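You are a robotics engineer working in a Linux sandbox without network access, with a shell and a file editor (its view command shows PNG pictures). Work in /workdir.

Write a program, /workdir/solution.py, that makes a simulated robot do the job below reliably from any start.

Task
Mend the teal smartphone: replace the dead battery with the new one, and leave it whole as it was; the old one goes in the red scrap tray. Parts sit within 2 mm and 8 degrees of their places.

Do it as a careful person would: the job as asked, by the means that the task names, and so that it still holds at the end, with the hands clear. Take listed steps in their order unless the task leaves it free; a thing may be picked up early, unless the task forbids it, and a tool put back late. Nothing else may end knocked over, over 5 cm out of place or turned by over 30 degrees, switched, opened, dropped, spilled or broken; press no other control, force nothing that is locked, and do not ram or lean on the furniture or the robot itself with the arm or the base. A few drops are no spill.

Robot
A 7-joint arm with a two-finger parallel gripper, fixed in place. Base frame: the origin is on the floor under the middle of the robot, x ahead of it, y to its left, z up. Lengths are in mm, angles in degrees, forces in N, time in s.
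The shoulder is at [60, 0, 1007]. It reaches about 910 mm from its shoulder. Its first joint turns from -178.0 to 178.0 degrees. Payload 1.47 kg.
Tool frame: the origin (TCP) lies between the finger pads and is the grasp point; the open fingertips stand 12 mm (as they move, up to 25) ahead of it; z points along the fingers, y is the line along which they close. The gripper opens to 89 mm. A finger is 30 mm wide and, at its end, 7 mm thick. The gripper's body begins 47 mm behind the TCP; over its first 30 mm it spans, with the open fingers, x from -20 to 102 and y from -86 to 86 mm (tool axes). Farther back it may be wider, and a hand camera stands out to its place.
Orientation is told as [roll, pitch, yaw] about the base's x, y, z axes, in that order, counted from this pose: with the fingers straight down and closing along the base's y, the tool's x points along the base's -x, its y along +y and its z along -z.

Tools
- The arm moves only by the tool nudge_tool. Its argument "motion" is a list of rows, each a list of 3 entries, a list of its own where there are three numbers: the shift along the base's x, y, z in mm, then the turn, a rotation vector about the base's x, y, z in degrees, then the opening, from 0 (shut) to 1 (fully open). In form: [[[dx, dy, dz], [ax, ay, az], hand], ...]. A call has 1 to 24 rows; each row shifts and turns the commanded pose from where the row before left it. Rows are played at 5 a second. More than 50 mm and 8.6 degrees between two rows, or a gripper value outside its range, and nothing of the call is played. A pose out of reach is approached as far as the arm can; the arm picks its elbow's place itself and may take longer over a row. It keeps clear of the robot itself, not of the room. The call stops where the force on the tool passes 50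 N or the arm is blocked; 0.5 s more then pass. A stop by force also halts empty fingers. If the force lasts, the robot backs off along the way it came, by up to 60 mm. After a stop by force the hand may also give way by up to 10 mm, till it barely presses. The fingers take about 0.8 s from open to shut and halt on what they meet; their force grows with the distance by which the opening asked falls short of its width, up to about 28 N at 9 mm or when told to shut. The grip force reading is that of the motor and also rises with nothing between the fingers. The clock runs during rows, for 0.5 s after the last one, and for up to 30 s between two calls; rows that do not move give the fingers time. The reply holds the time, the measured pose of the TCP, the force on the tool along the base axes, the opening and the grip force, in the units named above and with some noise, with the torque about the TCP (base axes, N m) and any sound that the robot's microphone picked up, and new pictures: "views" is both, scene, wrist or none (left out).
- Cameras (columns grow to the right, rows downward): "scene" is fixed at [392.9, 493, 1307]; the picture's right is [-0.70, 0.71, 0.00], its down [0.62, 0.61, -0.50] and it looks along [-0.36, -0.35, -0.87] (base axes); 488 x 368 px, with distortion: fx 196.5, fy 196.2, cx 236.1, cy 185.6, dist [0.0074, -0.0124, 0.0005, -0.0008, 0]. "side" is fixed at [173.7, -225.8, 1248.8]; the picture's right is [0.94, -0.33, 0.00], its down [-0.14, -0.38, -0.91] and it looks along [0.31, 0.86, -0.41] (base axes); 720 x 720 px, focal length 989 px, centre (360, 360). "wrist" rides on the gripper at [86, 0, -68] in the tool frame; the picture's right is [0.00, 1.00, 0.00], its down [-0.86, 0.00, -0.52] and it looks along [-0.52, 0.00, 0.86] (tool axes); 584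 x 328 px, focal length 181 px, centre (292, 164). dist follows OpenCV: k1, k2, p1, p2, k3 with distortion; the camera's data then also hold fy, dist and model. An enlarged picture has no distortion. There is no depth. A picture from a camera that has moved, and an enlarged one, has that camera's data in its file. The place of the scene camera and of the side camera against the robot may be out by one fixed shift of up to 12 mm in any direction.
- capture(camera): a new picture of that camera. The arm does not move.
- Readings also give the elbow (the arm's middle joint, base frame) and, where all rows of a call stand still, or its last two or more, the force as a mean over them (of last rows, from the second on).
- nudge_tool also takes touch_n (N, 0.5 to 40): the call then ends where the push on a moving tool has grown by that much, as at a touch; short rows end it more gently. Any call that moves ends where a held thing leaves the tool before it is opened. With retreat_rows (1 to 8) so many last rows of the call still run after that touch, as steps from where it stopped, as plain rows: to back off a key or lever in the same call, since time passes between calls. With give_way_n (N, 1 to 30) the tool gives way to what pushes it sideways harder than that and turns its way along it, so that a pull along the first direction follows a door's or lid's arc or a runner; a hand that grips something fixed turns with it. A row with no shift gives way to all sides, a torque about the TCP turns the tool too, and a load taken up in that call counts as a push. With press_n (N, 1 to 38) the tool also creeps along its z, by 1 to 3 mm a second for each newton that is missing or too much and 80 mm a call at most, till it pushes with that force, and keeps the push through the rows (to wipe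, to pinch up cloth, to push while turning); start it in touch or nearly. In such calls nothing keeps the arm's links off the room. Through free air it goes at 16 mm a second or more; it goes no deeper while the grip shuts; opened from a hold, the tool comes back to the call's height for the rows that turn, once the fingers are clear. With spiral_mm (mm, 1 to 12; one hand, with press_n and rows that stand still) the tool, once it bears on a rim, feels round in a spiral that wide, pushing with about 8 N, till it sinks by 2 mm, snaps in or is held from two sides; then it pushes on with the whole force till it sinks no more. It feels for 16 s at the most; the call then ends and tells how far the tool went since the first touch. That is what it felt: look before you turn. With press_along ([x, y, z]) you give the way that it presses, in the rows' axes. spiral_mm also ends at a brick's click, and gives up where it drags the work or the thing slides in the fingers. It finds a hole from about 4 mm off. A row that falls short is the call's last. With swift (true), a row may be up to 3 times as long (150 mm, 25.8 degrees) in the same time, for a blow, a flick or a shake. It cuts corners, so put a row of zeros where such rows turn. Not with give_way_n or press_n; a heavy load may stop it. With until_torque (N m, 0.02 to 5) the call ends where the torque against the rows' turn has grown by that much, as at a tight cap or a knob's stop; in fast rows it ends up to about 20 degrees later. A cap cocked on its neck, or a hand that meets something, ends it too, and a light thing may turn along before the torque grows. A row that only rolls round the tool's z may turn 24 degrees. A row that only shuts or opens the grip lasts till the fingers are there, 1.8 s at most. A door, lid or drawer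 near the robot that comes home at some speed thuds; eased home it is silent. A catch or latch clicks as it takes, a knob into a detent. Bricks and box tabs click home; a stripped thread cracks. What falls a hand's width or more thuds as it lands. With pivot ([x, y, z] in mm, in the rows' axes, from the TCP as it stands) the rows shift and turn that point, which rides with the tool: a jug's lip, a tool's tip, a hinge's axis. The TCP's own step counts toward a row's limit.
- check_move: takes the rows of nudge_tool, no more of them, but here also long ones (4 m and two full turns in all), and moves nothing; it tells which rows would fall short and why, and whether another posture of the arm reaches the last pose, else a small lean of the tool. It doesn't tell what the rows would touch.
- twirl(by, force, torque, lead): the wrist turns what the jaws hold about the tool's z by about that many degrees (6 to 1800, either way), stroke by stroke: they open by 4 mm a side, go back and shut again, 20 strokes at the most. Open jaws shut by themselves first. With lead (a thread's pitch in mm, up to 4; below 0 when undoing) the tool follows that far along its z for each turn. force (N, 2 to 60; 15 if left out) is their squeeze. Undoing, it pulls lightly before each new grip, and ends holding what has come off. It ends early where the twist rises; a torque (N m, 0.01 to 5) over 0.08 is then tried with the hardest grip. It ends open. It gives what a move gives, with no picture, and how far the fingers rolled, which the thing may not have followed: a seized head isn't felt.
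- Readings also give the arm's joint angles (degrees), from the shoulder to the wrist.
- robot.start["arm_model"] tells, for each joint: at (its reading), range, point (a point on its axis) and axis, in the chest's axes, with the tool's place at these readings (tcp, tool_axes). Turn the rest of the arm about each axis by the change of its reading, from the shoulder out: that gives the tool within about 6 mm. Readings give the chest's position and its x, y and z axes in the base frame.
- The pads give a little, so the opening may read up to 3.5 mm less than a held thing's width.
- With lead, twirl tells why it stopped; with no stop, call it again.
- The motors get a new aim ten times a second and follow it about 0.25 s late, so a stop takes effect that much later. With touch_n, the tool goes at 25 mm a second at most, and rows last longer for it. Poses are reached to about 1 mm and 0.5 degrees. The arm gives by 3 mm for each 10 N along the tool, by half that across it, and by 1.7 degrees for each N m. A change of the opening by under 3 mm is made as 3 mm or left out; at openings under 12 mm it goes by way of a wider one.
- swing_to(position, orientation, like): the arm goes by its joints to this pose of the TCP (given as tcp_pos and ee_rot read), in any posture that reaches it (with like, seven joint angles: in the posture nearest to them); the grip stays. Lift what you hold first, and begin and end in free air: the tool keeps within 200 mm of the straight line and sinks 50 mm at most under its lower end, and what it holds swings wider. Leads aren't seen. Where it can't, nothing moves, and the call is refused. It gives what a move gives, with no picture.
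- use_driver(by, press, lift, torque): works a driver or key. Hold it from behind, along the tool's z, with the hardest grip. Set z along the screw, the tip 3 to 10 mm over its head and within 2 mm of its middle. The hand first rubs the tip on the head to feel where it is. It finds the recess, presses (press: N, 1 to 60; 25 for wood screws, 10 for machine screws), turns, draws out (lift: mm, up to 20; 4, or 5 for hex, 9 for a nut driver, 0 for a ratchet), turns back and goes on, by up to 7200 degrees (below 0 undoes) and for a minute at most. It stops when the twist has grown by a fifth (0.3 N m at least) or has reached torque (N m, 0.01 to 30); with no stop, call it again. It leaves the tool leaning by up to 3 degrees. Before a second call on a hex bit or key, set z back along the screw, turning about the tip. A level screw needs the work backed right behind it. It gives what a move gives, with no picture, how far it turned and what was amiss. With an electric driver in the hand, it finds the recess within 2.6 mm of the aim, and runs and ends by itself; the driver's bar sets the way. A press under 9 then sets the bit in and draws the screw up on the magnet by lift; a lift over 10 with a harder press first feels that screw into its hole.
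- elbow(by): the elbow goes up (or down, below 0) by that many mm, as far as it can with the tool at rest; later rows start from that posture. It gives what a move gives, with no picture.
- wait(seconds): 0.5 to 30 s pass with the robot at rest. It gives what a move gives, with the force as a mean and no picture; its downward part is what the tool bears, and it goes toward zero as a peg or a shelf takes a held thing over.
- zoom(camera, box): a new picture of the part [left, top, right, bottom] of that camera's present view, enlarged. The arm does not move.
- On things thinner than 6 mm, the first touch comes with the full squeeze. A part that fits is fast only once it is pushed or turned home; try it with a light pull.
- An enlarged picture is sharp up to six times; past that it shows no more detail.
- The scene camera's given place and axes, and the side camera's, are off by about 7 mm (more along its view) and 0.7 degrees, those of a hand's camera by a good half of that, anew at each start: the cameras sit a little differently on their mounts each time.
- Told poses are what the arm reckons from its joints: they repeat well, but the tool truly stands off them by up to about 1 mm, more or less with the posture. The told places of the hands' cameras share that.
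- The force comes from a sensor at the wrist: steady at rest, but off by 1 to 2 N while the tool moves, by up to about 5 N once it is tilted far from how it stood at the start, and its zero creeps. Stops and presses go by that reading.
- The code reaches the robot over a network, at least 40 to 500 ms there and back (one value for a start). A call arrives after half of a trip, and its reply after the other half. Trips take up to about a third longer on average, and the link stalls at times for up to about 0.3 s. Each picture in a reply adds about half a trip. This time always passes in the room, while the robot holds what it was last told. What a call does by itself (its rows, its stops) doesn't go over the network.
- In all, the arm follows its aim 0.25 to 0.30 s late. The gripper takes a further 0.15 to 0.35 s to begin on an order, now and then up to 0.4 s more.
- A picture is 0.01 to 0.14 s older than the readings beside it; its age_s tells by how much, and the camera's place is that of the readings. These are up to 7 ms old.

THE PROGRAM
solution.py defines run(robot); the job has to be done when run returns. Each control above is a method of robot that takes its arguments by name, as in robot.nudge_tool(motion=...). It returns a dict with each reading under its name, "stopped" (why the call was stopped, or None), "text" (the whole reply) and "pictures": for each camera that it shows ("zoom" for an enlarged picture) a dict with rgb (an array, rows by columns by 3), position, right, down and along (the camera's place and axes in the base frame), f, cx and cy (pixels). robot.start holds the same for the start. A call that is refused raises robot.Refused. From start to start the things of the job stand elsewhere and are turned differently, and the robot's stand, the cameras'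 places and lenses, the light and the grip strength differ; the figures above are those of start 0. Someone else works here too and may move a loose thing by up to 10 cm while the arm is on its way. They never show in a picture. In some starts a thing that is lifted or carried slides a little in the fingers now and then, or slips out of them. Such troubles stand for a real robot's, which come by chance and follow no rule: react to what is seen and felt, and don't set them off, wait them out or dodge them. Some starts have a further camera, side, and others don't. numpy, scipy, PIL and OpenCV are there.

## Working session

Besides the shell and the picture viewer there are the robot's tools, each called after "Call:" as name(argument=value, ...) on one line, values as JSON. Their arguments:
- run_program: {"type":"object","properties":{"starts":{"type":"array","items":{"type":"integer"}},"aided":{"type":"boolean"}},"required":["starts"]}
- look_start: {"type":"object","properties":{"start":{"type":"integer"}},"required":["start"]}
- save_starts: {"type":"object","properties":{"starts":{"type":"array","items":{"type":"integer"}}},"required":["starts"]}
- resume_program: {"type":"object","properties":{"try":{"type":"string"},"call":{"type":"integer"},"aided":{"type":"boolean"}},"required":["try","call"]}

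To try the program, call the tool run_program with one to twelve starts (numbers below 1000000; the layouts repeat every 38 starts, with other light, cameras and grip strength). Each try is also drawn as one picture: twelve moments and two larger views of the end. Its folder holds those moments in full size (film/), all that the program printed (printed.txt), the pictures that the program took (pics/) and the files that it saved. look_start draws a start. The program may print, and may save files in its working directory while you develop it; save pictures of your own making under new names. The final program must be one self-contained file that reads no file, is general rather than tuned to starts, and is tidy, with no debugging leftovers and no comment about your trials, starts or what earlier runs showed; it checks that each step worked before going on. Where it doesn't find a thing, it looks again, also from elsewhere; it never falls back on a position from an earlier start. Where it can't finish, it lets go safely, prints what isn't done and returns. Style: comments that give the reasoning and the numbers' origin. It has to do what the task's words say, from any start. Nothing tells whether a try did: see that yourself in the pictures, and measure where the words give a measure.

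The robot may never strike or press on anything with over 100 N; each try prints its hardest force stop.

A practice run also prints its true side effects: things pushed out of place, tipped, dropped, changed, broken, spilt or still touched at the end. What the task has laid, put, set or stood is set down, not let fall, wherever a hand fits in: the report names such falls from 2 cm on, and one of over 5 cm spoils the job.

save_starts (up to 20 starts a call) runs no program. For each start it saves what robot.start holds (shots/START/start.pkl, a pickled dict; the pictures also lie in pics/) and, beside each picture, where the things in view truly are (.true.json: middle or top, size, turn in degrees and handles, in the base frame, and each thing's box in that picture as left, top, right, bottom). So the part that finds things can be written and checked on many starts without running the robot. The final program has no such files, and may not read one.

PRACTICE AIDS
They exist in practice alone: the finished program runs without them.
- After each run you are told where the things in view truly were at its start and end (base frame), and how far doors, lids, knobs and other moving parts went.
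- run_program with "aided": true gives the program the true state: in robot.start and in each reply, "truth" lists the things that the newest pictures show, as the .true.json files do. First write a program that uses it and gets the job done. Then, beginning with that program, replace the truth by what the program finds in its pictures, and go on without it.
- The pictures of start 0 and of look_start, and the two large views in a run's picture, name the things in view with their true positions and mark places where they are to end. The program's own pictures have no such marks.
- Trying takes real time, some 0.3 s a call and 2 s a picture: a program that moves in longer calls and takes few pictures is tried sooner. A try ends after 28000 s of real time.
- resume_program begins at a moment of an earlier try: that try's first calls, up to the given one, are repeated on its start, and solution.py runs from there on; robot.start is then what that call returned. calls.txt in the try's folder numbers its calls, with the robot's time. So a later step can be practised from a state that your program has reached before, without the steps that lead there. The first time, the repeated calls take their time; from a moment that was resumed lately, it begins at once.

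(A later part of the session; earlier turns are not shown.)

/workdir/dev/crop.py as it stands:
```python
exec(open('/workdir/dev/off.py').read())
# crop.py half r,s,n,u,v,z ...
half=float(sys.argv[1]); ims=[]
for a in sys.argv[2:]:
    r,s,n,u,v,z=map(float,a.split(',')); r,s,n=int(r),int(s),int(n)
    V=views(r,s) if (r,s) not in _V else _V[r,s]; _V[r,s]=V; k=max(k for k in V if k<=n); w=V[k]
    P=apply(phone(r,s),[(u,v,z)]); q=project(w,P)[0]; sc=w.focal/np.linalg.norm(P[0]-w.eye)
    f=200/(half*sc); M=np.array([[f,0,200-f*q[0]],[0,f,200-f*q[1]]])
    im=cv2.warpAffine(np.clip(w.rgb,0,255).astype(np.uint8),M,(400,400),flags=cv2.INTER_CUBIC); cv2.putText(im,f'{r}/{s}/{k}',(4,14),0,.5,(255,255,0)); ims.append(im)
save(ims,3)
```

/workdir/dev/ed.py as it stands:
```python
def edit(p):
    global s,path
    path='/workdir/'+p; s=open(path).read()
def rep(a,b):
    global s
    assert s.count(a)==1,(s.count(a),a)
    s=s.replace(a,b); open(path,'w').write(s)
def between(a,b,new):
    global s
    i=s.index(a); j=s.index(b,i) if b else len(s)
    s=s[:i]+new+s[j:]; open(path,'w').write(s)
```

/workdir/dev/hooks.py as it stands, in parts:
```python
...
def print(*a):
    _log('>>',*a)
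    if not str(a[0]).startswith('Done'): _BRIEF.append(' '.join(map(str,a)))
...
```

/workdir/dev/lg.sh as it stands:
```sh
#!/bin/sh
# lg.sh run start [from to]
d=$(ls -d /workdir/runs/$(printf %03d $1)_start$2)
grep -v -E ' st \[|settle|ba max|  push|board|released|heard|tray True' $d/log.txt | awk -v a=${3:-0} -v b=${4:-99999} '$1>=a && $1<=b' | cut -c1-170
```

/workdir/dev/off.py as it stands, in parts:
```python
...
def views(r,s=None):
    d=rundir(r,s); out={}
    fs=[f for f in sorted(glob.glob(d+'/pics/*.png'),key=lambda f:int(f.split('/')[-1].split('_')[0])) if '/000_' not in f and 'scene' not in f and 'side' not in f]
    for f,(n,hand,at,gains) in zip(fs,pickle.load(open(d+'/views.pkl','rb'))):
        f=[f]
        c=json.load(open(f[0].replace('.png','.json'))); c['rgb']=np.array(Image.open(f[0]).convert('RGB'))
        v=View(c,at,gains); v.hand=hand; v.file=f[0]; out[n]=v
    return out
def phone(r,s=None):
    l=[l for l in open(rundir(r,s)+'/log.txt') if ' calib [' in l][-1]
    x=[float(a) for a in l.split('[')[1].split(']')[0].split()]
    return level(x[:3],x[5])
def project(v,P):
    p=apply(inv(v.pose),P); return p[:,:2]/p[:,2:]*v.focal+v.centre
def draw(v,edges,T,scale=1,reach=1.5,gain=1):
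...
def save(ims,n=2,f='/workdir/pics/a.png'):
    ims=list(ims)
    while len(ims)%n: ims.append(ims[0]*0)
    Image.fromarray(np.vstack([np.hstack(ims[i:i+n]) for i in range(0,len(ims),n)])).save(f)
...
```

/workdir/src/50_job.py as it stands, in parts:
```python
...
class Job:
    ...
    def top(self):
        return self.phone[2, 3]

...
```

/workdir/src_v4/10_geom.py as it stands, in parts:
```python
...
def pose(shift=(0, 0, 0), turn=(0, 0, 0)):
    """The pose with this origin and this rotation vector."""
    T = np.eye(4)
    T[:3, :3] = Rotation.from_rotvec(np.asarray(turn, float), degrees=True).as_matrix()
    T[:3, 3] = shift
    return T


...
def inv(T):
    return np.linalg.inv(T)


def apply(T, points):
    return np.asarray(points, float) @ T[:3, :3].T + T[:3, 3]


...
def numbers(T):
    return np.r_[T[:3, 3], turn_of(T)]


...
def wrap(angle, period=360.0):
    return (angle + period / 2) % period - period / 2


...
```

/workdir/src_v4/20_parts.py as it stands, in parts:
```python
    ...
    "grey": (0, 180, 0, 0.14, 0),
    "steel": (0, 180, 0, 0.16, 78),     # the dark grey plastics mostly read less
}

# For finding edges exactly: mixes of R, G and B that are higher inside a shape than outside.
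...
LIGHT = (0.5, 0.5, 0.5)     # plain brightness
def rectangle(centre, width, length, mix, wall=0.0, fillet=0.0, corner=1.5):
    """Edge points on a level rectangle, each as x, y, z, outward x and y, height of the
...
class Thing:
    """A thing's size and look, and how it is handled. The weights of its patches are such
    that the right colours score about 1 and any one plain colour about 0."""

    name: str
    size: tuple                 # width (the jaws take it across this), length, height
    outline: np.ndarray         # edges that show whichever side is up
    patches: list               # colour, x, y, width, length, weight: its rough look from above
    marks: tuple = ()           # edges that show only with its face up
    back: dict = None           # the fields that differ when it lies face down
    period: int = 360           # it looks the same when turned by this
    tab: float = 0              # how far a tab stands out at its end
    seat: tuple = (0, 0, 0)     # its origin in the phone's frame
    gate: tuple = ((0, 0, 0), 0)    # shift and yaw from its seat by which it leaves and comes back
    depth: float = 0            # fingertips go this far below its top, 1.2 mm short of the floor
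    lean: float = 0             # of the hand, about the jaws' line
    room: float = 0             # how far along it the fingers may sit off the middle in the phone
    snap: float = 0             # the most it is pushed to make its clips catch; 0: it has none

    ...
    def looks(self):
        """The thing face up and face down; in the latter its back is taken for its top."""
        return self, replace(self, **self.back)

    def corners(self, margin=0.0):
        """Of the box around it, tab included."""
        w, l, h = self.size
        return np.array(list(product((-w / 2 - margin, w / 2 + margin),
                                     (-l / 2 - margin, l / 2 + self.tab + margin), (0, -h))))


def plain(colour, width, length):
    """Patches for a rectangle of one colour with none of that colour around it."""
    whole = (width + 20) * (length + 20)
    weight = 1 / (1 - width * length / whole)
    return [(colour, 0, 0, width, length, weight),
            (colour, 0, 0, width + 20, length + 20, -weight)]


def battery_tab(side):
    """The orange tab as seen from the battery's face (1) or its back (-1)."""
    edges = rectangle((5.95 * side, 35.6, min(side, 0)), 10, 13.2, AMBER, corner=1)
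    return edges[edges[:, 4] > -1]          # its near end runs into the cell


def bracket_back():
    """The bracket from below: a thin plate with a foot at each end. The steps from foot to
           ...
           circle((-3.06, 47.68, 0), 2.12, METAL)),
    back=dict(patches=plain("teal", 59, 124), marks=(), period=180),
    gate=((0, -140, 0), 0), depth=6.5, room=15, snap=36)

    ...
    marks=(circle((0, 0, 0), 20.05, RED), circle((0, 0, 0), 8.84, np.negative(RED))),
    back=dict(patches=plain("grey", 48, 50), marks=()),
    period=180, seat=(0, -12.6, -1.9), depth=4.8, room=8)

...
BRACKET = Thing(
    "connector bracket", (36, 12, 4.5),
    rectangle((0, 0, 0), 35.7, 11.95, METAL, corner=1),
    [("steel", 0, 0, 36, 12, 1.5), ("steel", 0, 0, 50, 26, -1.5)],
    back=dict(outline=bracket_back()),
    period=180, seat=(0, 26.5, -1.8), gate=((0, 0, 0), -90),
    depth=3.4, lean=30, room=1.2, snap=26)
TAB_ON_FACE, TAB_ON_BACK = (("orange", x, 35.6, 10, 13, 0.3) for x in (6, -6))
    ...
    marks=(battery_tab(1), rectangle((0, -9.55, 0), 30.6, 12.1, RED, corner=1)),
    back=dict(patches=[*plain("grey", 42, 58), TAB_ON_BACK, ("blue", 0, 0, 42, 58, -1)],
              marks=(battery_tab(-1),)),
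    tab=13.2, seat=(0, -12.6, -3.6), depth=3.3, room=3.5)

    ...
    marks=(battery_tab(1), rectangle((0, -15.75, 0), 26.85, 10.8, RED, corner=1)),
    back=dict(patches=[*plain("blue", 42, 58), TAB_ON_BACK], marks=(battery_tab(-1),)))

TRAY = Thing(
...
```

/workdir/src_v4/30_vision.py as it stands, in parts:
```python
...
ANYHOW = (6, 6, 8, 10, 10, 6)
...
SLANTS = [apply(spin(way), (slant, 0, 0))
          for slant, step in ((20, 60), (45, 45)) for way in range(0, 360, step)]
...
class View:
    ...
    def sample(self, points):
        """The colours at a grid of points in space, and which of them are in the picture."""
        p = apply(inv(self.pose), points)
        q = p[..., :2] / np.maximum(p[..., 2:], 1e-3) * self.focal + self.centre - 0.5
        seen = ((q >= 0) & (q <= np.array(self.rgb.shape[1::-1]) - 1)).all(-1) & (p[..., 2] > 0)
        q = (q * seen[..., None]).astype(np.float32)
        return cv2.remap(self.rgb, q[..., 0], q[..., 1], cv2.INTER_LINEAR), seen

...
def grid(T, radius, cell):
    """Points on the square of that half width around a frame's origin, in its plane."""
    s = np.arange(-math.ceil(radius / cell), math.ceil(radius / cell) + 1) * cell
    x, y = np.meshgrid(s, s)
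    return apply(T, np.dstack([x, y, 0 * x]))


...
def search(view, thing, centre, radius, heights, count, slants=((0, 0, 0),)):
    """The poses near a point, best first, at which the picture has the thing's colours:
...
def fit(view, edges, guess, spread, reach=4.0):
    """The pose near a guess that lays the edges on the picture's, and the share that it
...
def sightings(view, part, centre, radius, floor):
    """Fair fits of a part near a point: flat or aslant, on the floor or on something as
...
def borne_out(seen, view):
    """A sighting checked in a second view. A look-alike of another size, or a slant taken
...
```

```bash
cd /workdir && cat > /tmp/o1.py <<'EOF'
exec(open('/workdir/dev/off.py').read())
V=views(44,59); P=phone(44,59)
T0=P@pose((-35,36,-16),(0,-51,0))@pose((0,0,2.25))
ims=[]
for n in sorted(V):
    if 164<n<330:
        v=V[n]; q=project(v,apply(T0,BRACKET.corners()))
        if (q>0).all() and (q<(584,328)).all():
            T,s=fit(v,BRACKET.edges,T0,ANYHOW,4)
            rgb,_=v.sample(apply(T0,np.array([[(x,y,0) for x in range(-12,13,3)] for y in (-2,0,2)])))
            c=np.median(rgb.reshape(-1,3),0); h=cv2.cvtColor(c[None,None],cv2.COLOR_RGB2HSV)[0,0]
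            print(n,v.file[-13:],'eye',apply(inv(P),v.eye).round(),'%.2f'%s,numbers(inv(P)@T).round(1),c.round(),h.round(2))
EOF
python3 /tmp/o1.py
```

```text
169 202_wrist.png eye [-73. 133. 205.] 0.95 [-35.2  36.2 -10.5  -2.6 -44.6  -4.5] [99. 82. 71.] [23.92  0.28 98.64]
171 204_wrist.png eye [-174.   58.  204.] 0.95 [-38.8  35.1  -8.8  -1.2 -46.9  -0.9] [106.  97.  86.] [ 32.15   0.19 106.39]
175 /209_zoom.png eye [ -7.  77. 149.] 0.87 [-34.9  35.9 -10.9   2.4 -45.4  -2.4] [93. 68. 58.] [16.91  0.38 92.62]
178 /212_zoom.png eye [ -7.  77. 150.] 0.87 [-33.8  35.9  -9.6   1.5 -45.5  -2.5] [84. 68. 57.] [22.96  0.32 84.12]
181 /215_zoom.png eye [ 34.  27. 150.] 0.82 [-37.3  35.6 -13.5   0.7 -54.2  -0.7] [69. 56. 46.] [26.55  0.34 69.05]
182 216_wrist.png eye [ 34.  27. 150.] 0.79 [-37.6  35.4 -13.1  -0.5 -55.6  -0.9] [71. 55. 45.] [23.21  0.37 70.9 ]
186 221_wrist.png eye [-74. 133. 205.] 0.95 [-35.   36.  -10.6  -3.3 -45.1  -5.3] [101.  81.  72.] [ 19.41   0.29 100.92]
191 /227_zoom.png eye [ 27.  80. 149.] 0.76 [-33.9  34.9 -11.7   0.2 -44.6  -6.6] [77. 62. 52.] [25.43  0.32 76.5 ]
200 237_wrist.png eye [-73. 133. 205.] 0.76 [-35.8  35.8 -13.5  -4.  -53.1  -2. ] [100.  83.  73.] [22.42  0.27 99.74]
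212 251_wrist.png eye [-74. 133. 204.] 0.95 [-35.7  36.7 -10.5  -3.2 -45.6  -5.3] [105.  89.  77.] [ 24.85   0.27 105.23]
214 /253_zoom.png eye [  9. 104. 149.] 0.79 [-33.5  36.4 -10.2   1.7 -45.5  -5.2] [83. 63. 53.] [19.96  0.36 83.28]
221 261_wrist.png eye [-172.   58.  205.] 0.95 [-38.6  35.2  -8.8  -0.6 -47.   -1. ] [106.  98.  87.] [ 33.08   0.18 106.39]
254 298_wrist.png eye [-42.  24. 204.] 0.97 [-35.5  34.7 -10.3   1.3 -45.4   1.4] [107.  79.  68.] [ 15.64   0.36 107.42]
277 322_wrist.png eye [-74. 133. 205.] 0.95 [-35.3  36.2 -10.7  -2.6 -44.8  -4.1] [104.  84.  73.] [ 21.18   0.3  104.31]
279 325_wrist.png eye [-173.   58.  204.] 0.95 [-38.6  35.4  -8.5  -0.7 -46.4  -1.4] [101.  93.  82.] [ 33.98   0.19 101.11]
294 341_wrist.png eye [-257.  -27.  150.] 0.79 [-38.6  33.1 -13.    3.5 -50.7   1.4] [95. 93. 83.] [50.55  0.13 94.83]
298 /345_zoom.png eye [ -6.  87. 150.] 0.84 [-33.8  36.6  -8.8   2.6 -45.7  -3.1] [82. 63. 53.] [21.25  0.35 81.9 ]
302 350_wrist.png eye [-73. 132. 205.] 0.95 [-35.5  36.4 -11.   -3.3 -45.9  -4.4] [109.  90.  78.] [ 22.88   0.28 109.15]
304 /352_zoom.png eye [ 48.  53. 149.] 0.76 [-34.   35.2 -13.7   0.8 -44.1  -1.2] [87. 75. 63.] [32.06  0.28 86.52]
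313 /361_zoom.png eye [-53.  74. 150.] 0.95 [-35.7  35.9  -9.2   1.3 -46.   -1.6] [104.  86.  76.] [ 21.82   0.28 104.45]
316 /365_zoom.png eye [-11.  95. 150.] 0.89 [-33.9  36.1 -10.3   1.3 -45.5  -4.1] [86. 69. 58.] [22.98  0.32 85.98]
319 /368_zoom.png eye [ 38.  53. 150.] 0.74 [-34.2  35.5 -12.9   0.2 -44.   -0.8] [74. 61. 51.] [27.55  0.31 73.6 ]
322 /371_zoom.png eye [-28.  79. 152.] 0.89 [-34.9  35.8  -9.2   2.1 -45.6  -2.1] [90. 73. 62.] [23.35  0.31 90.48]
325 /374_zoom.png eye [ 26.  46. 150.] 0.87 [-33.1  34.8 -10.7  -0.  -44.7  -0.7] [81. 64. 53.] [23.53  0.35 80.85]
329 379_wrist.png eye [-73. 133. 205.] 0.95 [-35.4  35.9 -10.   -4.3 -46.2  -5.3] [108.  88.  77.] [ 21.88   0.29 108.37]
```

```bash
cd /workdir && grep -h -E "T\[.*t(4[0-9]|[5-9][0-9]|1[0-4][0-9])$" runs/03[3-7]*/log.txt /dev/null | grep bracket | awk -F'T\\[' '{print $2}' | sort | uniq -c; grep -l -E "bracket.*T\[.*t(4[0-9]|[5-9][0-9]|1[0-4][0-9])$" runs/0[34]*/log.txt; sh dev/lg.sh 35 49 | grep -n -m12 -E "bracket" 
```

```text
     27 -18, 9, 3] y-86 t90
     82 -33, 38, -14] y-37 t56
runs/035_start49/log.txt
runs/037_start40/log.txt
runs/044_start59/log.txt
45:   361 #211 measure connector bracket [-2.  24.6 -1.8  0.  -0.  -1.1] q0.29 n 2 T[-33, 38, -14] y-37 t56
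46:   365 #214 sight connector bracket none at [ 0. 27. -2.] n 72 T[-33, 38, -14] y-37 t56
47:   398 #227 sight connector bracket [-273.7   42.9   -5.3    0.    -0.    90.4] q0.30 m0.37  n 322 T[-33, 38, -14] y-37 t56
48:   429 #239 sight connector bracket [-279.4   50.3   -3.     0.     0.    90.1] q0.45 m0.45  n 301 T[-33, 38, -14] y-37 t56
49:   468 #252 sight connector bracket [-275.2  -35.9   -0.9   -0.     0.    89.7] q0.33 m0.38  n 317 T[-33, 38, -14] y-37 t56
50:   485 #259 sight connector bracket none at [ 13.  60. -34.] n 72 T[-33, 38, -14] y-37 t56
51:   516 #271 sight connector bracket [-275.2   56.2    2.7    0.    -0.    90.1] q0.28 m0.36  n 307 T[-33, 38, -14] y-37 t56
52:   552 #286 sight connector bracket [-273.8   33.4   -5.8    0.    -0.    90.5] q0.30 m0.37  n 318 T[-33, 38, -14] y-37 t56
53:   577 #295 sight connector bracket [-274.6   40.8   -1.     0.    -0.    90. ] q0.28 m0.36  n 246 T[-33, 38, -14] y-37 t56
54:   605 #304 sight connector bracket [-275.   -32.6   -0.3    0.    -0.    90. ] q0.32 m0.38  n 171 T[-33, 38, -14] y-37 t56
55:   659 #326 sight connector bracket [-275.1  -33.8   -6.8   -0.     0.    89.8] q0.32 m0.38  n 329 T[-33, 38, -14] y-37 t56
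56:   703 #346 sight connector bracket [-286.6    2.7   -0.1   -0.    -0.    90.1] q0.42 m0.43  n 346 T[-33, 38, -14] y-37 t56
```

```bash
cd /workdir && python3 dev/crop.py 40 35,49,205,-33,38,-14 35,49,211,-33,38,-14 35,49,214,-33,38,-14 35,49,207,-33,38,-14 35,49,218,-33,38,-14 35,49,259,-33,38,-14; sh dev/lg.sh 37 40 | grep -E "bracket|>>" | cut -c1-150 | head -50
```

```text
    21 #13  >> Done: find the phone
    44 #29  >> Done: calibrate the hand camera
    86 #61  >> Done: take off the cover
   134 #100 >> Done: take out the coil plate
   145 #109 measure connector bracket [ 0.  26.8 -1.8 -0.   0.  -0.1] q0.74 n 2 T[1, 26, -4] y0 t0
   160 #122 picked connector bracket [ 0.02  0.19  0.12 -0.11 -0.17 -0.03] 36.0
   160 #122 spot for connector bracket [-80.  -36.  -34.5  -0.   -0.  -90. ]
   165 #124 DROP connector bracket out [-20.  12.  10.   0.  -0. -89.]
   170 #127 >> Setback (take out the connector bracket): it slipped out of the fingers
   218 #152 sight connector bracket [-21.3  13.1  -1.9   0.   -0.   89.2] q0.76 m0.63  n 347 T[-20, 12, -2] y-90 t16
   234 #158 measure connector bracket [-21.7  13.6  -1.9   0.    0.  -91.4] q0.47 n 2 T[-20, 12, -2] y-90 t16
   250 #172 picked connector bracket [ 0.15 -0.29 -1.97  0.2  -0.25 -0.02] 36.0
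   250 #172 spot for connector bracket [-80.  -40.  -34.5  -0.   -0.  -90. ]
   253 #175 grip connector bracket [ 0.15 -0.29 -1.97  0.2  -0.25 -0.02] (0.37, 0.55, 31, 0.0) 36.0
   269 #185 measure connector bracket [-79.6 -39.9 -34.5  -0.    0.  -88.8] q0.82 n 2 T[-79, -40, -37] y-89 t0
   269 #185 >> Done: take out the connector bracket
   317 #223 >> Done: put the dead battery in the scrap tray
   421 #292 >> Done: fit the new battery
   434 #302 measure connector bracket [-79.4 -40.1 -34.5  -0.    0.  -88.8] q0.82 n 2 T[-79, -40, -37] y-89 t0
   456 #321 picked connector bracket [ 0.2  -0.23 -0.19  0.2   0.   -0.16] 36.0
   459 #323 DROP connector bracket in [-21.   9.  10.   0.   0. -90.]
   464 #326 >> Setback (refit the connector bracket): it slipped out of the fingers
   499 #344 sight connector bracket [ -7.5 -29.2 -15.2  -0.    0.   -0.1] q0.59 m0.51  n 278 T[-20, 9, -2] y-92 t5
   519 #353 sight connector bracket [-21.    9.5   0.7  -0.7   3.7  87.8] q0.78 m0.59  n 198 T[-20, 9, -2] y-92 t5
   532 #359 measure connector bracket [-21.    9.5   0.7  -3.8  -0.7 -92.5] q0.95 n 2 T[-20, 9, -2] y-92 t5
   545 #369 >> Setback (refit the connector bracket): the fingers did not close on it
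   562 #381 measure connector bracket [-19.5   9.    0.7  -3.7  -0.4 -84.7] q0.97 n 2 T[-19, 9, -2] y-84 t5
   562 #382 HOLD connector bracket turn 270 [0. 0.] cost 4.0 slope 3
   589 #400 >> Setback (refit the connector bracket): the fingers did not close on it
   607 #411 measure connector bracket [-17.6  12.2   0.4  -3.7  -0.4 -85.2] q0.42 n 2 T[-18, 9, 3] y-86 t90
   628 #420 sight connector bracket [ -7.4 -28.9 -15.6  -0.    0.   -0.3] q0.59 m0.51  n 283 T[-18, 9, 3] y-86 t90
   648 #430 sight connector bracket [  5.8 -27.7   1.1   0.   -0.   -0.1] q0.49 m0.47  n 211 T[-18, 9, 3] y-86 t90
   670 #439 sight connector bracket none at [187. 132.  -2.] n 144 T[-18, 9, 3] y-86 t90
   698 #451 sight connector bracket none at [-241.  -81.   -2.] n 216 T[-18, 9, 3] y-86 t90
   724 #461 sight connector bracket none at [-255.  107.  -18.] n 144 T[-18, 9, 3] y-86 t90
   750 #472 sight connector bracket [ 6.2 48.6  7.  -0.  -0.  -0.4] q0.46 m0.45  n 229 T[-18, 9, 3] y-86 t90
   772 #481 sight connector bracket none at [-257.   78.   -2.] n 144 T[-18, 9, 3] y-86 t90
   794 #490 sight connector bracket [ -7.7 -29.  -15.5  -0.    0.   -0.1] q0.57 m0.50  n 280 T[-18, 9, 3] y-86 t90
   817 #499 sight connector bracket none at [-257. -116.   -2.] n 144 T[-18, 9, 3] y-86 t90
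   844 #510 sight connector bracket [-260.5   29.6   20.4   34.5   37.9   84. ] q0.60 m0.50  n 145 T[-18, 9, 3] y-86 t90
   868 #520 sight connector bracket none at [-239.  131.   -2.] n 144 T[-18, 9, 3] y-86 t90
   889 #527 sight connector bracket [ 12.9 -60.9 -31.3  13.4  46.3  10.5] q0.30 m0.33  n 145 T[-18, 9, 3] y-86 t90
   905 #533 measure connector bracket [-260.5   29.6   20.4  -38.    34.6  -85.2] q0.00 n 2 T[-18, 9, 3] y-86 t90
   919 #544 >> Setback (refit the connector bracket): the fingers did not close on it
   937 #556 measure connector bracket [-260.5   29.6   20.4  -38.    34.6  -85.2] q0.00 n 2 T[-18, 9, 3] y-86 t90
   970 #569 sight connector bracket none at [-260.   30.   20.] n 216 T[-18, 9, 3] y-86 t90
  1001 #582 sight connector bracket none at [-241.  -81.   -2.] n 216 T[-18, 9, 3] y-86 t90
  1038 #596 sight connector bracket [ -4.6 -31.7   6.9 -17.7   1.6   0.2] q0.67 m0.51  n 282 T[-18, 9, 3] y-86 t90
  1061 #605 sight connector bracket [ 13.5  48.1   0.9  -7.7 -42.6   3.7] q0.46 m0.40  n 171 T[-18, 9, 3] y-86 t90
  1085 #614 sight connector bracket none at [-257.   78.   -2.] n 144 T[-18, 9, 3] y-86 t90
```

View /workdir/pics/a.png

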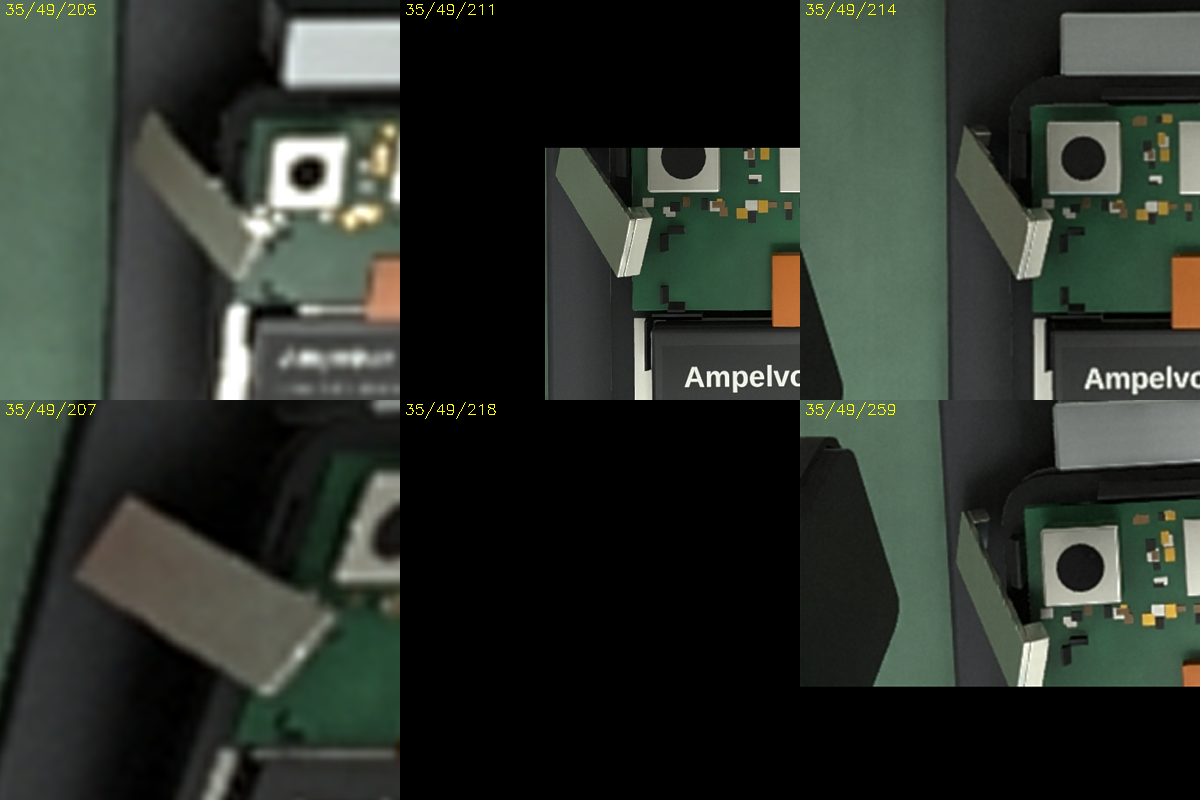

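```bash
cd /workdir && cat > /tmp/t5.py <<'EOF'
exec(open('/workdir/dev/ed.py').read())
edit('src/20_parts.py')
rep('''    "steel": (0, 180, 0, 0.16, 78),     # the dark grey plastics mostly read less
''','''    "steel": (0, 180, 0, 0.16, 78),     # the dark grey plastics mostly read less
    "tinted": (70, 90, 0.08, 0.42, 55),     # steel that mirrors the red tray or the green mat
''')
rep('''    back: dict = None           # the fields that differ when it lies face down
''','''    guises: tuple = ()          # the fields that differ when it lies face down, or otherwise
''')
rep('''        """The thing face up and face down; in the latter its back is taken for its top."""
        return self, replace(self, **self.back)
''','''        """The thing face up, face down (its back is then taken for its top), and so on."""
        return self, *(replace(self, **guise) for guise in self.guises)
''')
rep('''    back=dict(patches=plain("teal", 59, 124), marks=(), period=180),
''','''    guises=[dict(patches=plain("teal", 59, 124), marks=(), period=180)],
''')
rep('''    back=dict(patches=plain("grey", 48, 50), marks=()),
''','''    guises=[dict(patches=plain("grey", 48, 50), marks=())],
''')
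rep('''    back=dict(outline=bracket_back()),
''','''    guises=[dict(outline=bracket_back()),
            dict(outline=rectangle((0, 0, 0), 35.7, 11.95, LIGHT, corner=1),
                 patches=[("tinted", 0, 0, 36, 12, 1.5), ("tinted", 0, 0, 50, 26, -1.5)])],
''')
rep('''    back=dict(patches=[*plain("grey", 42, 58), TAB_ON_BACK, ("blue", 0, 0, 42, 58, -1)],
              marks=(battery_tab(-1),)),
''','''    guises=[dict(patches=[*plain("grey", 42, 58), TAB_ON_BACK, ("blue", 0, 0, 42, 58, -1)],
                 marks=(battery_tab(-1),))],
''')
rep('''    back=dict(patches=[*plain("blue", 42, 58), TAB_ON_BACK], marks=(battery_tab(-1),)))
''','''    guises=[dict(patches=[*plain("blue", 42, 58), TAB_ON_BACK], marks=(battery_tab(-1),))])
''')
EOF
python3 /tmp/t5.py; cat > /tmp/o2.py <<'EOF'
exec(open('/workdir/dev/off.py').read())
def test(r,s,pairs,centre):
    V=views(r,s); P=phone(r,s); mat=P[2,3]-39
    c=apply(P,centre)
    for a,b in pairs:
        t=time.time()
        A=sightings(V[a],BRACKET,c,45,mat); B=sightings(V[b],BRACKET,c,45,mat)
        F=[borne_out(x,V[b]) for x in A]+[borne_out(x,V[a]) for x in B]
        F.sort(key=lambda f:-f.share)
        print(r,s,a,b,len(A),len(B),'%.1fs'%(time.time()-t))
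        for k in range(3):
            for f in [f for f in F if f.look is BRACKET.looks[k]][:2]: print('   look',k,'%.2f'%f.share,numbers(inv(P)@f.pose).round(1))
test(44,59,[(178,181),(316,319),(322,325)],(-11,33,0))
print(sorted(views(35,49))[20:50])
test(35,49,[(214,259)],(-2,26,0))
EOF
python3 /tmp/o2.py
```

```text
44 59 178 181 41 49 12.0s
   look 0 0.81 [ 1.9 67.9 -9.5  0.  -0.  -0.3]
   look 0 0.81 [-2.6 68.  -9.9  0.   0.  -0.3]
   look 1 0.54 [-2.7 68.  -9.3  4.7 -2.2 -0.3]
   look 1 0.54 [-2.7 68.  -9.5  4.  -1.2 -0.4]
   look 2 0.58 [ 11.2  45.9   5.7   6.2 -56.9  -4.2]
   look 2 0.48 [ 17.8  34.7 -15.5 -21.5  13.2  90.2]
44 59 316 319 42 45 11.4s
   look 0 0.81 [ 1.6 68.1 -8.7  0.   0.  -0.3]
   look 0 0.80 [ 1.6 68.1 -8.9  0.   0.  -0.3]
   look 1 0.46 [ 1.5 68.  -7.3  0.   0.  -0.3]
   look 1 0.43 [ 0.1 68.3 -3.5 -0.1  3.1 -0.3]
   look 2 0.55 [ 10.9  48.   -1.2  -8.5 -54.6   4.7]
   look 2 0.54 [ 12.8  48.8   8.9  -2.5 -50.    1.6]
44 59 322 325 42 45 13.8s
   look 0 0.81 [  1.6  67.4 -10.6   0.    0.   -0.1]
   look 0 0.81 [  1.6  67.4 -10.4   0.   -0.   -0.1]
   look 1 0.54 [ -2.6  67.4 -11.3   2.1  11.8   0.2]
   look 1 0.52 [ -2.6  67.4 -11.1   2.   12.4   0.2]
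   look 2 0.52 [  9.9  46.4  -7.3  -7.5 -54.6   1.6]
   look 2 0.49 [  9.1  45.3 -24.5  -1.2 -45.4  -0.7]
[82, 84, 86, 89, 91, 118, 120, 122, 124, 126, 128, 129, 150, 153, 155, 157, 159, 161, 162, 192, 194, 196, 198, 200, 202, 203, 205, 207, 209, 211]
35 49 214 259 38 37 10.1s
   look 0 0.86 [ 0.2 69.3  2.8 23.4  1.8 -0.6]
   look 0 0.82 [ 0.3 69.3  3.3 23.8  2.8 -0.9]
   look 1 0.49 [ -3.8  67.6 -11.1  -4.9  -8.3   0.6]
   look 1 0.45 [ -3.8  67.6 -11.5  -6.3  -7.4   0.5]
   look 2 0.56 [ 13.3  45.8 -17.4  -6.2  48.8  -3.1]
   look 2 0.50 [ 13.5  44.5 -29.1  -9.6  45.   -4.9]
```

```bash
cd /workdir && cat > /tmp/o3.py <<'EOF'
exec(open('/workdir/dev/off.py').read())
ims=[]
for r,s,n,T in [(44,59,178,pose((-35,36,-11),(0,-46,0))),(44,59,181,pose((-35,36,-11),(0,-46,0))),(44,59,316,pose((-35,36,-11),(0,-46,0))),(35,49,214,pose((-34,38,-12))@pose(turn=(0,-50,0))),(35,49,207,pose((-34,38,-12))@pose(turn=(0,-50,0)))]:
    V=views(r,s); P=phone(r,s); v=V[n]
    pts=grid(P@T,60,0.5); rgb,seen=v.sample(pts); h,sa,va=cv2.split(cv2.cvtColor(rgb,cv2.COLOR_RGB2HSV))
    m=(abs(wrap(h-70))<=90)&(sa>=0.08)&(sa<=0.42)&(va>=55)
    m2=m&(va<135)&(sa>0.12)
    ims+= [np.uint8(np.clip(rgb,0,255))[::-1], np.uint8(np.dstack([m,m2,m2])*255)[::-1]]
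save(ims,4)
EOF
python3 /tmp/o3.py
```

```text
(no output)
```

View /workdir/pics/a.png

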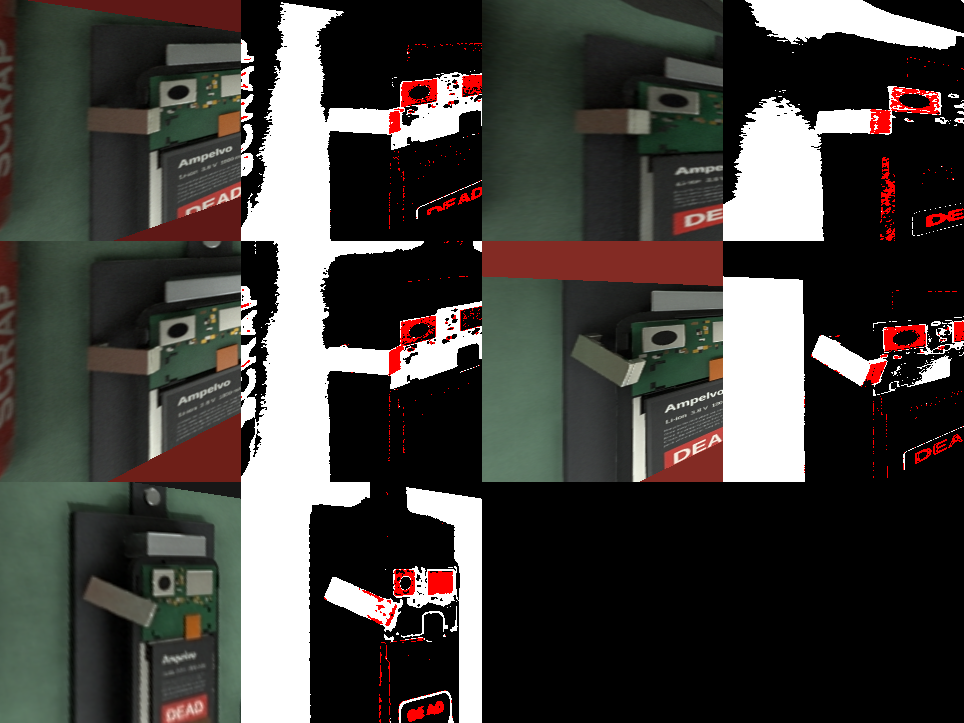

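```bash
cd /workdir && sed -i 's/"tinted": (70, 90, 0.08, 0.42, 55), /"tinted": (70, 90, 0.13, 0.42, 55), /' src/20_parts.py && cat > /tmp/o2.py <<'EOF'
exec(open('/workdir/dev/off.py').read())
def test(r,s,pairs,centre):
    V=views(r,s); P=phone(r,s); mat=P[2,3]-39
    c=apply(P,centre)
    for a,b in pairs:
        t=time.time()
        A=sightings(V[a],BRACKET,c,45,mat); B=sightings(V[b],BRACKET,c,45,mat)
        F=[borne_out(x,V[b]) for x in A]+[borne_out(x,V[a]) for x in B]
        F.sort(key=lambda f:-f.share)
        print(r,s,a,b,len(A),len(B),'%.1fs'%(time.time()-t))
        for k in range(3):
            for f in [f for f in F if f.look is BRACKET.looks[k] and abs(apply(inv(P),f.pose[:3,3])[1]-68)>10][:2]: print('   look',k,'%.2f'%f.share,numbers(inv(P)@f.pose).round(1))
def cands(r,s,ns):
    V=views(r,s); P=phone(r,s); mat=P[2,3]-39
    for n in ns:
        f=search(V[n],BRACKET.looks[2],P[:3,3],330,mat+4.5+np.array([0,16,32]),4)
        print(r,s,n,[tuple(int(x) for x in apply(inv(P),T[:3,3])) for T in f[:8]])
cands(44,59,[169,171,173,182,186]); cands(35,49,[205,207,209])
test(44,59,[(178,181),(316,319),(322,325)],(-40,32,0))
test(35,49,[(214,259)],(-38,35,0))
EOF
sed -i 's/\[169,171,173,182,186\]/[169,171,182,186,200]/' /tmp/o2.py; python3 /tmp/o2.py
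```

```text
44 59 169 [(20, -241, -2), (26, -270, -18), (0, -19, -2), (262, 38, -34), (34, -297, -34), (4, -31, -18), (-58, 61, -18), (238, 45, -18)]
44 59 171 [(-35, 34, -18), (-25, 32, -34), (-52, 91, -2), (-44, 36, -2), (-43, 93, -18), (-58, -301, -2), (-51, -324, -18), (-64, -29, -18)]
44 59 182 [(-114, -29, -2), (-119, -132, -2), (-40, -6, -2), (-91, 125, -18), (-103, 137, -34), (-108, -121, -2), (-48, -9, -18), (-56, 17, -34)]
44 59 186 [(0, -19, -2), (-60, 36, -2), (-58, 46, -18), (262, 34, -34), (-60, 52, -2), (-58, 61, -18), (4, -31, -18), (7, -42, -34)]
44 59 200 [(-95, -33, -34), (-95, -21, -18), (-58, 65, -2), (240, 36, -18), (18, -242, -2), (262, 38, -34), (0, -19, -2), (-58, 50, -2)]
35 49 205 [(20, -237, -2), (26, -262, -18), (32, -291, -34), (5, -322, -2), (24, -252, -2), (-216, 125, -2), (30, -277, -18), (1, 25, -18)]
35 49 207 [(-23, 38, -34), (-31, 38, -18), (-43, 93, -18), (-52, 91, -2), (15, 93, -18), (5, 91, -2), (107, -168, -34), (-56, -295, -2)]
35 49 209 [(101, -158, -18), (111, -168, -34), (95, -149, -2), (117, -158, -18), (80, -149, -2), (127, -168, -34), (96, -168, -34), (86, -159, -18)]
44 59 178 181 16 37 9.4s
   look 0 0.41 [ 3.6 48.4 -8.   0.   0.  -1. ]
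   look 0 0.27 [  3.4  47.7  -1.7  -1.1 -22.2   0.4]
   look 1 0.31 [ 3.7 48.5 -7.9  0.   0.  -1.2]
   look 1 0.29 [ 3.6 48.6 -8.8 -1.7 -2.7 -1.3]
   look 2 0.37 [-30.    3.5  21.3   2.   44.9  87.7]
   look 2 0.35 [-30.9   2.7  18.7   4.5  46.7  86.6]
44 59 316 319 26 22 10.3s
   look 0 0.45 [-25.   -4.8 -11.4 -54.  -41.3  88. ]
   look 2 0.33 [-49.1  15.8 -21.6  10.4 -70.5 148. ]
   look 2 0.25 [-45.8  18.6  13.8 -39.9  28.8 100.6]
44 59 322 325 15 33 11.2s
   look 2 0.36 [-34.8  34.6 -14.4   0.2 -44.7  -1.6]
   look 2 0.30 [-40.2  37.   -5.6  -2.1  -5.3 169.4]
35 49 214 259 36 33 10.3s
   look 2 0.65 [-36.9  34.2 -24.   11.4 -47.4 -32.2]
   look 2 0.41 [  -7.6   23.3   -7.     0.6   33.5 -175.9]
```

```bash
cd /workdir && cat > /tmp/o4.py <<'EOF'
exec(open('/workdir/dev/off.py').read())
L=BRACKET.looks[2]; ims=[]
for r,s,n,T in [(44,59,178,pose((-35,36,-11),(0,-46,0))),(44,59,181,pose((-35,36,-11),(0,-46,0))),(44,59,316,pose((-35,36,-11),(0,-46,0))),(44,59,319,pose((-35,36,-11),(0,-46,0))),(35,49,214,pose((-35,38,-12),(11,-47,-32))),(35,49,259,pose((-35,38,-12),(11,-47,-32)))]:
    V=views(r,s); P=phone(r,s); v=V[n]; mat=P[2,3]-39
    F,q=fit(v,L.edges,P@T,ANYHOW,4); print(r,s,n,'true fit %.2f'%q,numbers(inv(P)@F).round(1))
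    im,_,_=draw(v,L.edges,F,1,1.5,1.5); c=project(v,F[None,:3,3])[0]
    ims.append(cv2.warpAffine(im,np.array([[3,0,160-3*c[0]],[0,3,160-3*c[1]]]),(320,320)))
    G=search(v,L,apply(P,(-40,32,0)),45,mat+np.array([12,24,35]),1,SLANTS)[:6]
    for g in G:
        F,q=fit(v,L.edges,g,ANYHOW,6); print('    ',numbers(inv(P)@g).round(),'->%.2f'%q,numbers(inv(P)@F).round())
save(ims,3)
EOF
python3 /tmp/o4.py
```

```text
44 59 178 true fit 0.84 [-33.6  36.2  -8.5   1.9 -45.9  -2.5]
     [-50.  73. -11. -19. -12.  86.] ->0.24 [-48.  73.  -9. -10.  -8.  90.]
     [-53.  73. -23. -20. -11.  92.] ->0.24 [-51.  73. -24. -20. -10.  91.]
     [-52.  74. -19.   2. -22.  80.] ->0.26 [-50.  73. -17.   8. -20.  83.]
     [-57.  72. -37. -20. -11.  92.] ->0.29 [-54.  73. -38. -20. -10.  91.]
     [-51.  73. -16.  34.  36.  82.] ->0.26 [-49.  73. -14.  29.  33.  86.]
     [-59.  60. -43. -33.  39.  94.] ->0.32 [-56.  59. -44. -33.  38.  93.]
44 59 181 true fit 0.89 [-31.8  35.4  -8.3  -0.1 -45.1  -0.4]
     [-52.  12. -24.  39. -27.  65.] ->0.32 [-51.   8. -22.  41. -26.  65.]
     [-41.  -4.  -1.   1.  50.  88.] ->0.45 [-40.  -3.   1.   2.  50.  89.]
     [-36.  -1.   8. -19.  13.  98.] ->0.61 [-30.   4.  22.  -6.  23.  95.]
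     [-37.  -2.   7.   1.  50.  88.] ->0.55 [-32.   2.  18.   4.  48.  89.]
     [-43.  -5.  -5.   1.  22.  92.] ->0.42 [-42.  -4.  -4.   1.  22.  93.]
     [-42.  -4.  -2.  34.  36.  82.] ->0.42 [-41.  -4.  -2.  33.  36.  85.]
44 59 316 true fit 0.82 [-33.7  36.7  -8.8   1.1 -46.   -4. ]
     [-50.  70.  -7.   9. -47.  65.] ->0.42 [-47.  66.  -2.  19. -42.  72.]
     [-54.  -5.  -1. -13.  44. -31.] ->0.26 [-56.  -5.   0. -15.  39. -27.]
     [-53.   1.   9. -13.  44. -31.] ->0.18 [-54.   1.  10. -15.  46. -29.]
     [-46.  17.  11. -33.  39.  94.] ->0.42 [-45.  18.  12. -32.  39.  92.]
     [-56.  -7.  -2.   2.  20. -21.] ->0.29 [-58.  -8.  -5.   1.  32. -19.]
     [-46.  70.   8.   9. -47.  65.] ->0.42 [-45.  69.   9.  15. -45.  69.]
44 59 319 true fit 0.84 [-32.5  35.9  -9.1  -0.1 -44.9  -1. ]
     [-67.  57. -52. -30.  43. 105.] ->0.39 [-65.  56. -54. -33.  43. 103.]
     [-48.  -6.   8. -13.  15.   9.] ->0.32 [-48.  -5.  11. -14.  13.   5.]
     [-49.  -8.   5.  -1.  45.  -3.] ->0.29 [-50.  -8.   6.  -6.  41.  -2.]
     [-61.  58. -41. -30.  43. 105.] ->0.26 [-60.  62. -39. -24.  43. 106.]
     [-47.  -7.   9. -20.  -4.   9.] ->0.26 [-47.  -6.   9. -18.  -3.   9.]
     [-51.  13. -23.  39. -27.  65.] ->0.45 [-49.   8. -20.  43. -29.  67.]
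35 49 214 true fit 0.79 [-33.1  37.  -11.6  12.6 -48.6 -29. ]
     [ -7.  14. -46.  36. -34.  82.] ->0.50 [ -8.  18. -44.  26. -23.  86.]
     [-47.  -5.  17. -34. -29.   9.] ->0.21 [-47.  -5.  17. -43. -35.   6.]
     [-53.  71.   9.   1.  45.   3.] ->0.37 [-53.  71.   8.   3.  48.   0.]
     [ -6.  17. -31.  36. -34.  82.] ->0.39 [ -5.  21. -33.  29. -25.  85.]
     [-56.  71.   1.   1.  45.   3.] ->0.37 [-55.  71.   2.   3.  43.  -0.]
     [-36.  35. -23.  15. -43. -37.] ->0.71 [-36.  35. -24.  12. -44. -34.]
35 49 259 true fit 0.82 [-34.7  38.2 -12.8  10.4 -53.9 -25.3]
     [-59.  15. -44.  38. -29.  71.] ->0.29 [-59.  13. -44.  40. -30.  71.]
     [-50.  26. -21.  38. -29.  71.] ->0.34 [-51.  27. -22.  37. -31.  71.]
     [-46.  31.  -9.  16. -44.  49.] ->0.63 [-45.  32. -11.  17. -55.  49.]
     [-56.  21. -34.  16. -44.  49.] ->0.29 [-56.  23. -34.  16. -44.  50.]
     [-53.  35. -29. -19.  13.  98.] ->0.37 [-53.  35. -30. -20.  13.  97.]
     [-49.  41. -19. -19.  13.  98.] ->0.34 [-49.  41. -18. -19.  14.  97.]
```

```bash
cd /workdir && cat > /tmp/t6.py <<'EOF'
exec(open('/workdir/dev/ed.py').read())
edit('src/20_parts.py')
rep('''                 patches=[("tinted", 0, 0, 36, 12, 1.5), ("tinted", 0, 0, 50, 26, -1.5)])],
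''','''                 patches=[("tinted", 0, 0, 36, 12, 1)] + [
                     (colour, 0, y, 30, 14, -0.5) for colour in ("tinted", "red") for y in (-13, 13)])],
''')
EOF
python3 /tmp/t6.py; python3 /tmp/o4.py | awk '/true/{n=0} n++<4'; python3 /tmp/o2.py
```

```text
44 59 178 true fit 0.84 [-33.6  36.2  -8.5   1.9 -45.9  -2.5]
     [-39.  33. -26.   1. -45.  -3.] ->0.87 [-35.  34. -18.  -1. -43.  -5.]
     [-36.  36. -11.   1. -45.  -3.] ->0.87 [-34.  36.  -9.   2. -46.  -3.]
     [-32.  40.   4.   1. -45.  -3.] ->0.84 [-33.  38.  -2.   4. -47.  -1.]
44 59 181 true fit 0.89 [-31.8  35.4  -8.3  -0.1 -45.1  -0.4]
     [-46.  35. -33.  -3. -45.   9.] ->0.66 [-43.  36. -35.  -1. -41.  -0.]
     [-47.  35. -30.  28. -36.  14.] ->0.24 [-45.  35. -26.  28. -23.   8.]
     [-41.  34. -14.  28. -36.  14.] ->0.29 [-40.  34. -11.  23. -22.  14.]
44 59 316 true fit 0.82 [-33.7  36.7  -8.8   1.1 -46.   -4. ]
     [-39.  32. -26.   1. -45.  -3.] ->0.79 [-35.  32. -22.  -4. -43.  -8.]
     [-38.  37. -13.   1. -45.  -3.] ->0.87 [-34.  36. -10.   1. -46.  -4.]
     [-35.  41.   1.   1. -45.  -3.] ->0.82 [-33.  39.  -2.   3. -48.  -2.]
44 59 319 true fit 0.84 [-32.5  35.9  -9.1  -0.1 -44.9  -1. ]
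     [-44.  34. -31.  -1. -45.   3.] ->0.66 [-42.  34. -31.   1. -42.  -1.]
     [-33.  36.  -8.   1. -45.  -3.] ->0.89 [-31.  36.  -7.   0. -45.  -1.]
     [-62.  54. -46. -52.  18. 121.] ->0.34 [-61.  50. -47. -54.  23. 116.]
35 49 214 true fit 0.79 [-33.1  37.  -11.6  12.6 -48.6 -29. ]
     [-42.  13.  15. -33.  39.  94.] ->0.32 [-42.  13.  14. -32.  39.  95.]
     [-46.  13.  14.  -1.  49.  82.] ->0.32 [-42.  13.  14.  -2.  51.  84.]
     [-49.  11.   4.   1.  22.  92.] ->0.21 [-46.  11.   3.   0.  22.  92.]
35 49 259 true fit 0.82 [-34.7  38.2 -12.8  10.4 -53.9 -25.3]
     [-44.  63.  -2.  50.  -1.  88.] ->0.29 [-44.  64.  -3.  56.  -3.  84.]
     [-42.  63.   4.  37. -32.  77.] ->0.47 [-41.  58.   5.  28. -39.  68.]
     [-43.  36.  -3.  13. -45.  54.] ->0.61 [-43.  37.  -4.  16. -52.  53.]
44 59 169 [(-58, -39, -2), (26, -270, -18), (20, -244, -2), (-56, -52, -18), (30, -281, -2), (24, -264, -2), (34, -297, -34), (-56, -64, -34)]
44 59 171 [(-63, -52, -18), (-71, -48, -2), (-31, 34, -18), (-56, -60, -34), (-21, 32, -34), (-54, -74, -34), (-42, 34, -2), (-61, -66, -18)]
44 59 182 [(-21, 87, -2), (-23, 93, -18), (-8, 97, -18), (-8, 104, -34), (-8, 89, -2), (-27, 100, -34), (-110, -33, -2), (-56, 9, -34)]
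44 59 186 [(-58, -39, -2), (40, -326, -2), (-56, -52, -18), (26, -266, -2), (30, -281, -2), (-56, -64, -34), (38, -324, -18), (32, -299, -18)]
44 59 200 [(-56, -41, -2), (40, -326, -2), (-58, -27, -2), (38, -312, -2), (-56, -48, -18), (-54, -70, -34), (32, -295, -34), (-56, -56, -34)]
35 49 205 [(20, -237, -2), (28, -268, -18), (24, -252, -2), (34, -293, -34), (32, -283, -18), (5, -322, -2), (36, -307, -34), (26, -266, -2)]
35 49 207 [(-43, 93, -18), (-52, 91, -2), (17, 91, -18), (5, 91, -2), (-35, 97, -34), (99, -168, -34), (80, -153, -18), (127, -168, -34)]
35 49 209 [(94, -159, -18), (113, -158, -18), (103, -168, -34), (119, -168, -34), (95, -149, -2), (80, -149, -2), (90, -166, -34), (109, -147, -2)]
44 59 178 181 23 26 9.6s
   look 0 0.41 [ 3.6 48.4 -8.   0.   0.  -1. ]
   look 0 0.27 [  3.4  47.7  -1.7  -1.1 -22.2   0.4]
   look 1 0.31 [ 3.7 48.5 -7.9  0.   0.  -1.2]
   look 1 0.29 [ 3.6 48.6 -8.8 -1.7 -2.7 -1.3]
   look 2 0.84 [-33.1  35.7  -9.7   1.1 -45.6  -1.7]
   look 2 0.83 [-33.1  35.7  -9.8   1.  -45.6  -1.5]
44 59 316 319 35 24 9.4s
   look 0 0.45 [-25.   -4.8 -11.4 -54.  -41.3  88. ]
   look 2 0.84 [-33.2  36.2  -9.3   1.  -45.9  -2.3]
   look 2 0.82 [-33.6  35.8 -10.7   0.4 -45.3  -2.9]
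44 59 322 325 27 30 9.9s
   look 2 0.84 [-34.1  35.  -11.    0.8 -46.   -1.4]
   look 2 0.81 [-34.1  35.  -11.2   0.6 -45.8  -1.6]
35 49 214 259 34 34 15.5s
   look 2 0.67 [-36.2  34.9 -21.3  11.1 -48.7 -30.4]
   look 2 0.41 [-43.7  55.8   0.8  28.8 -39.5  68.4]
```

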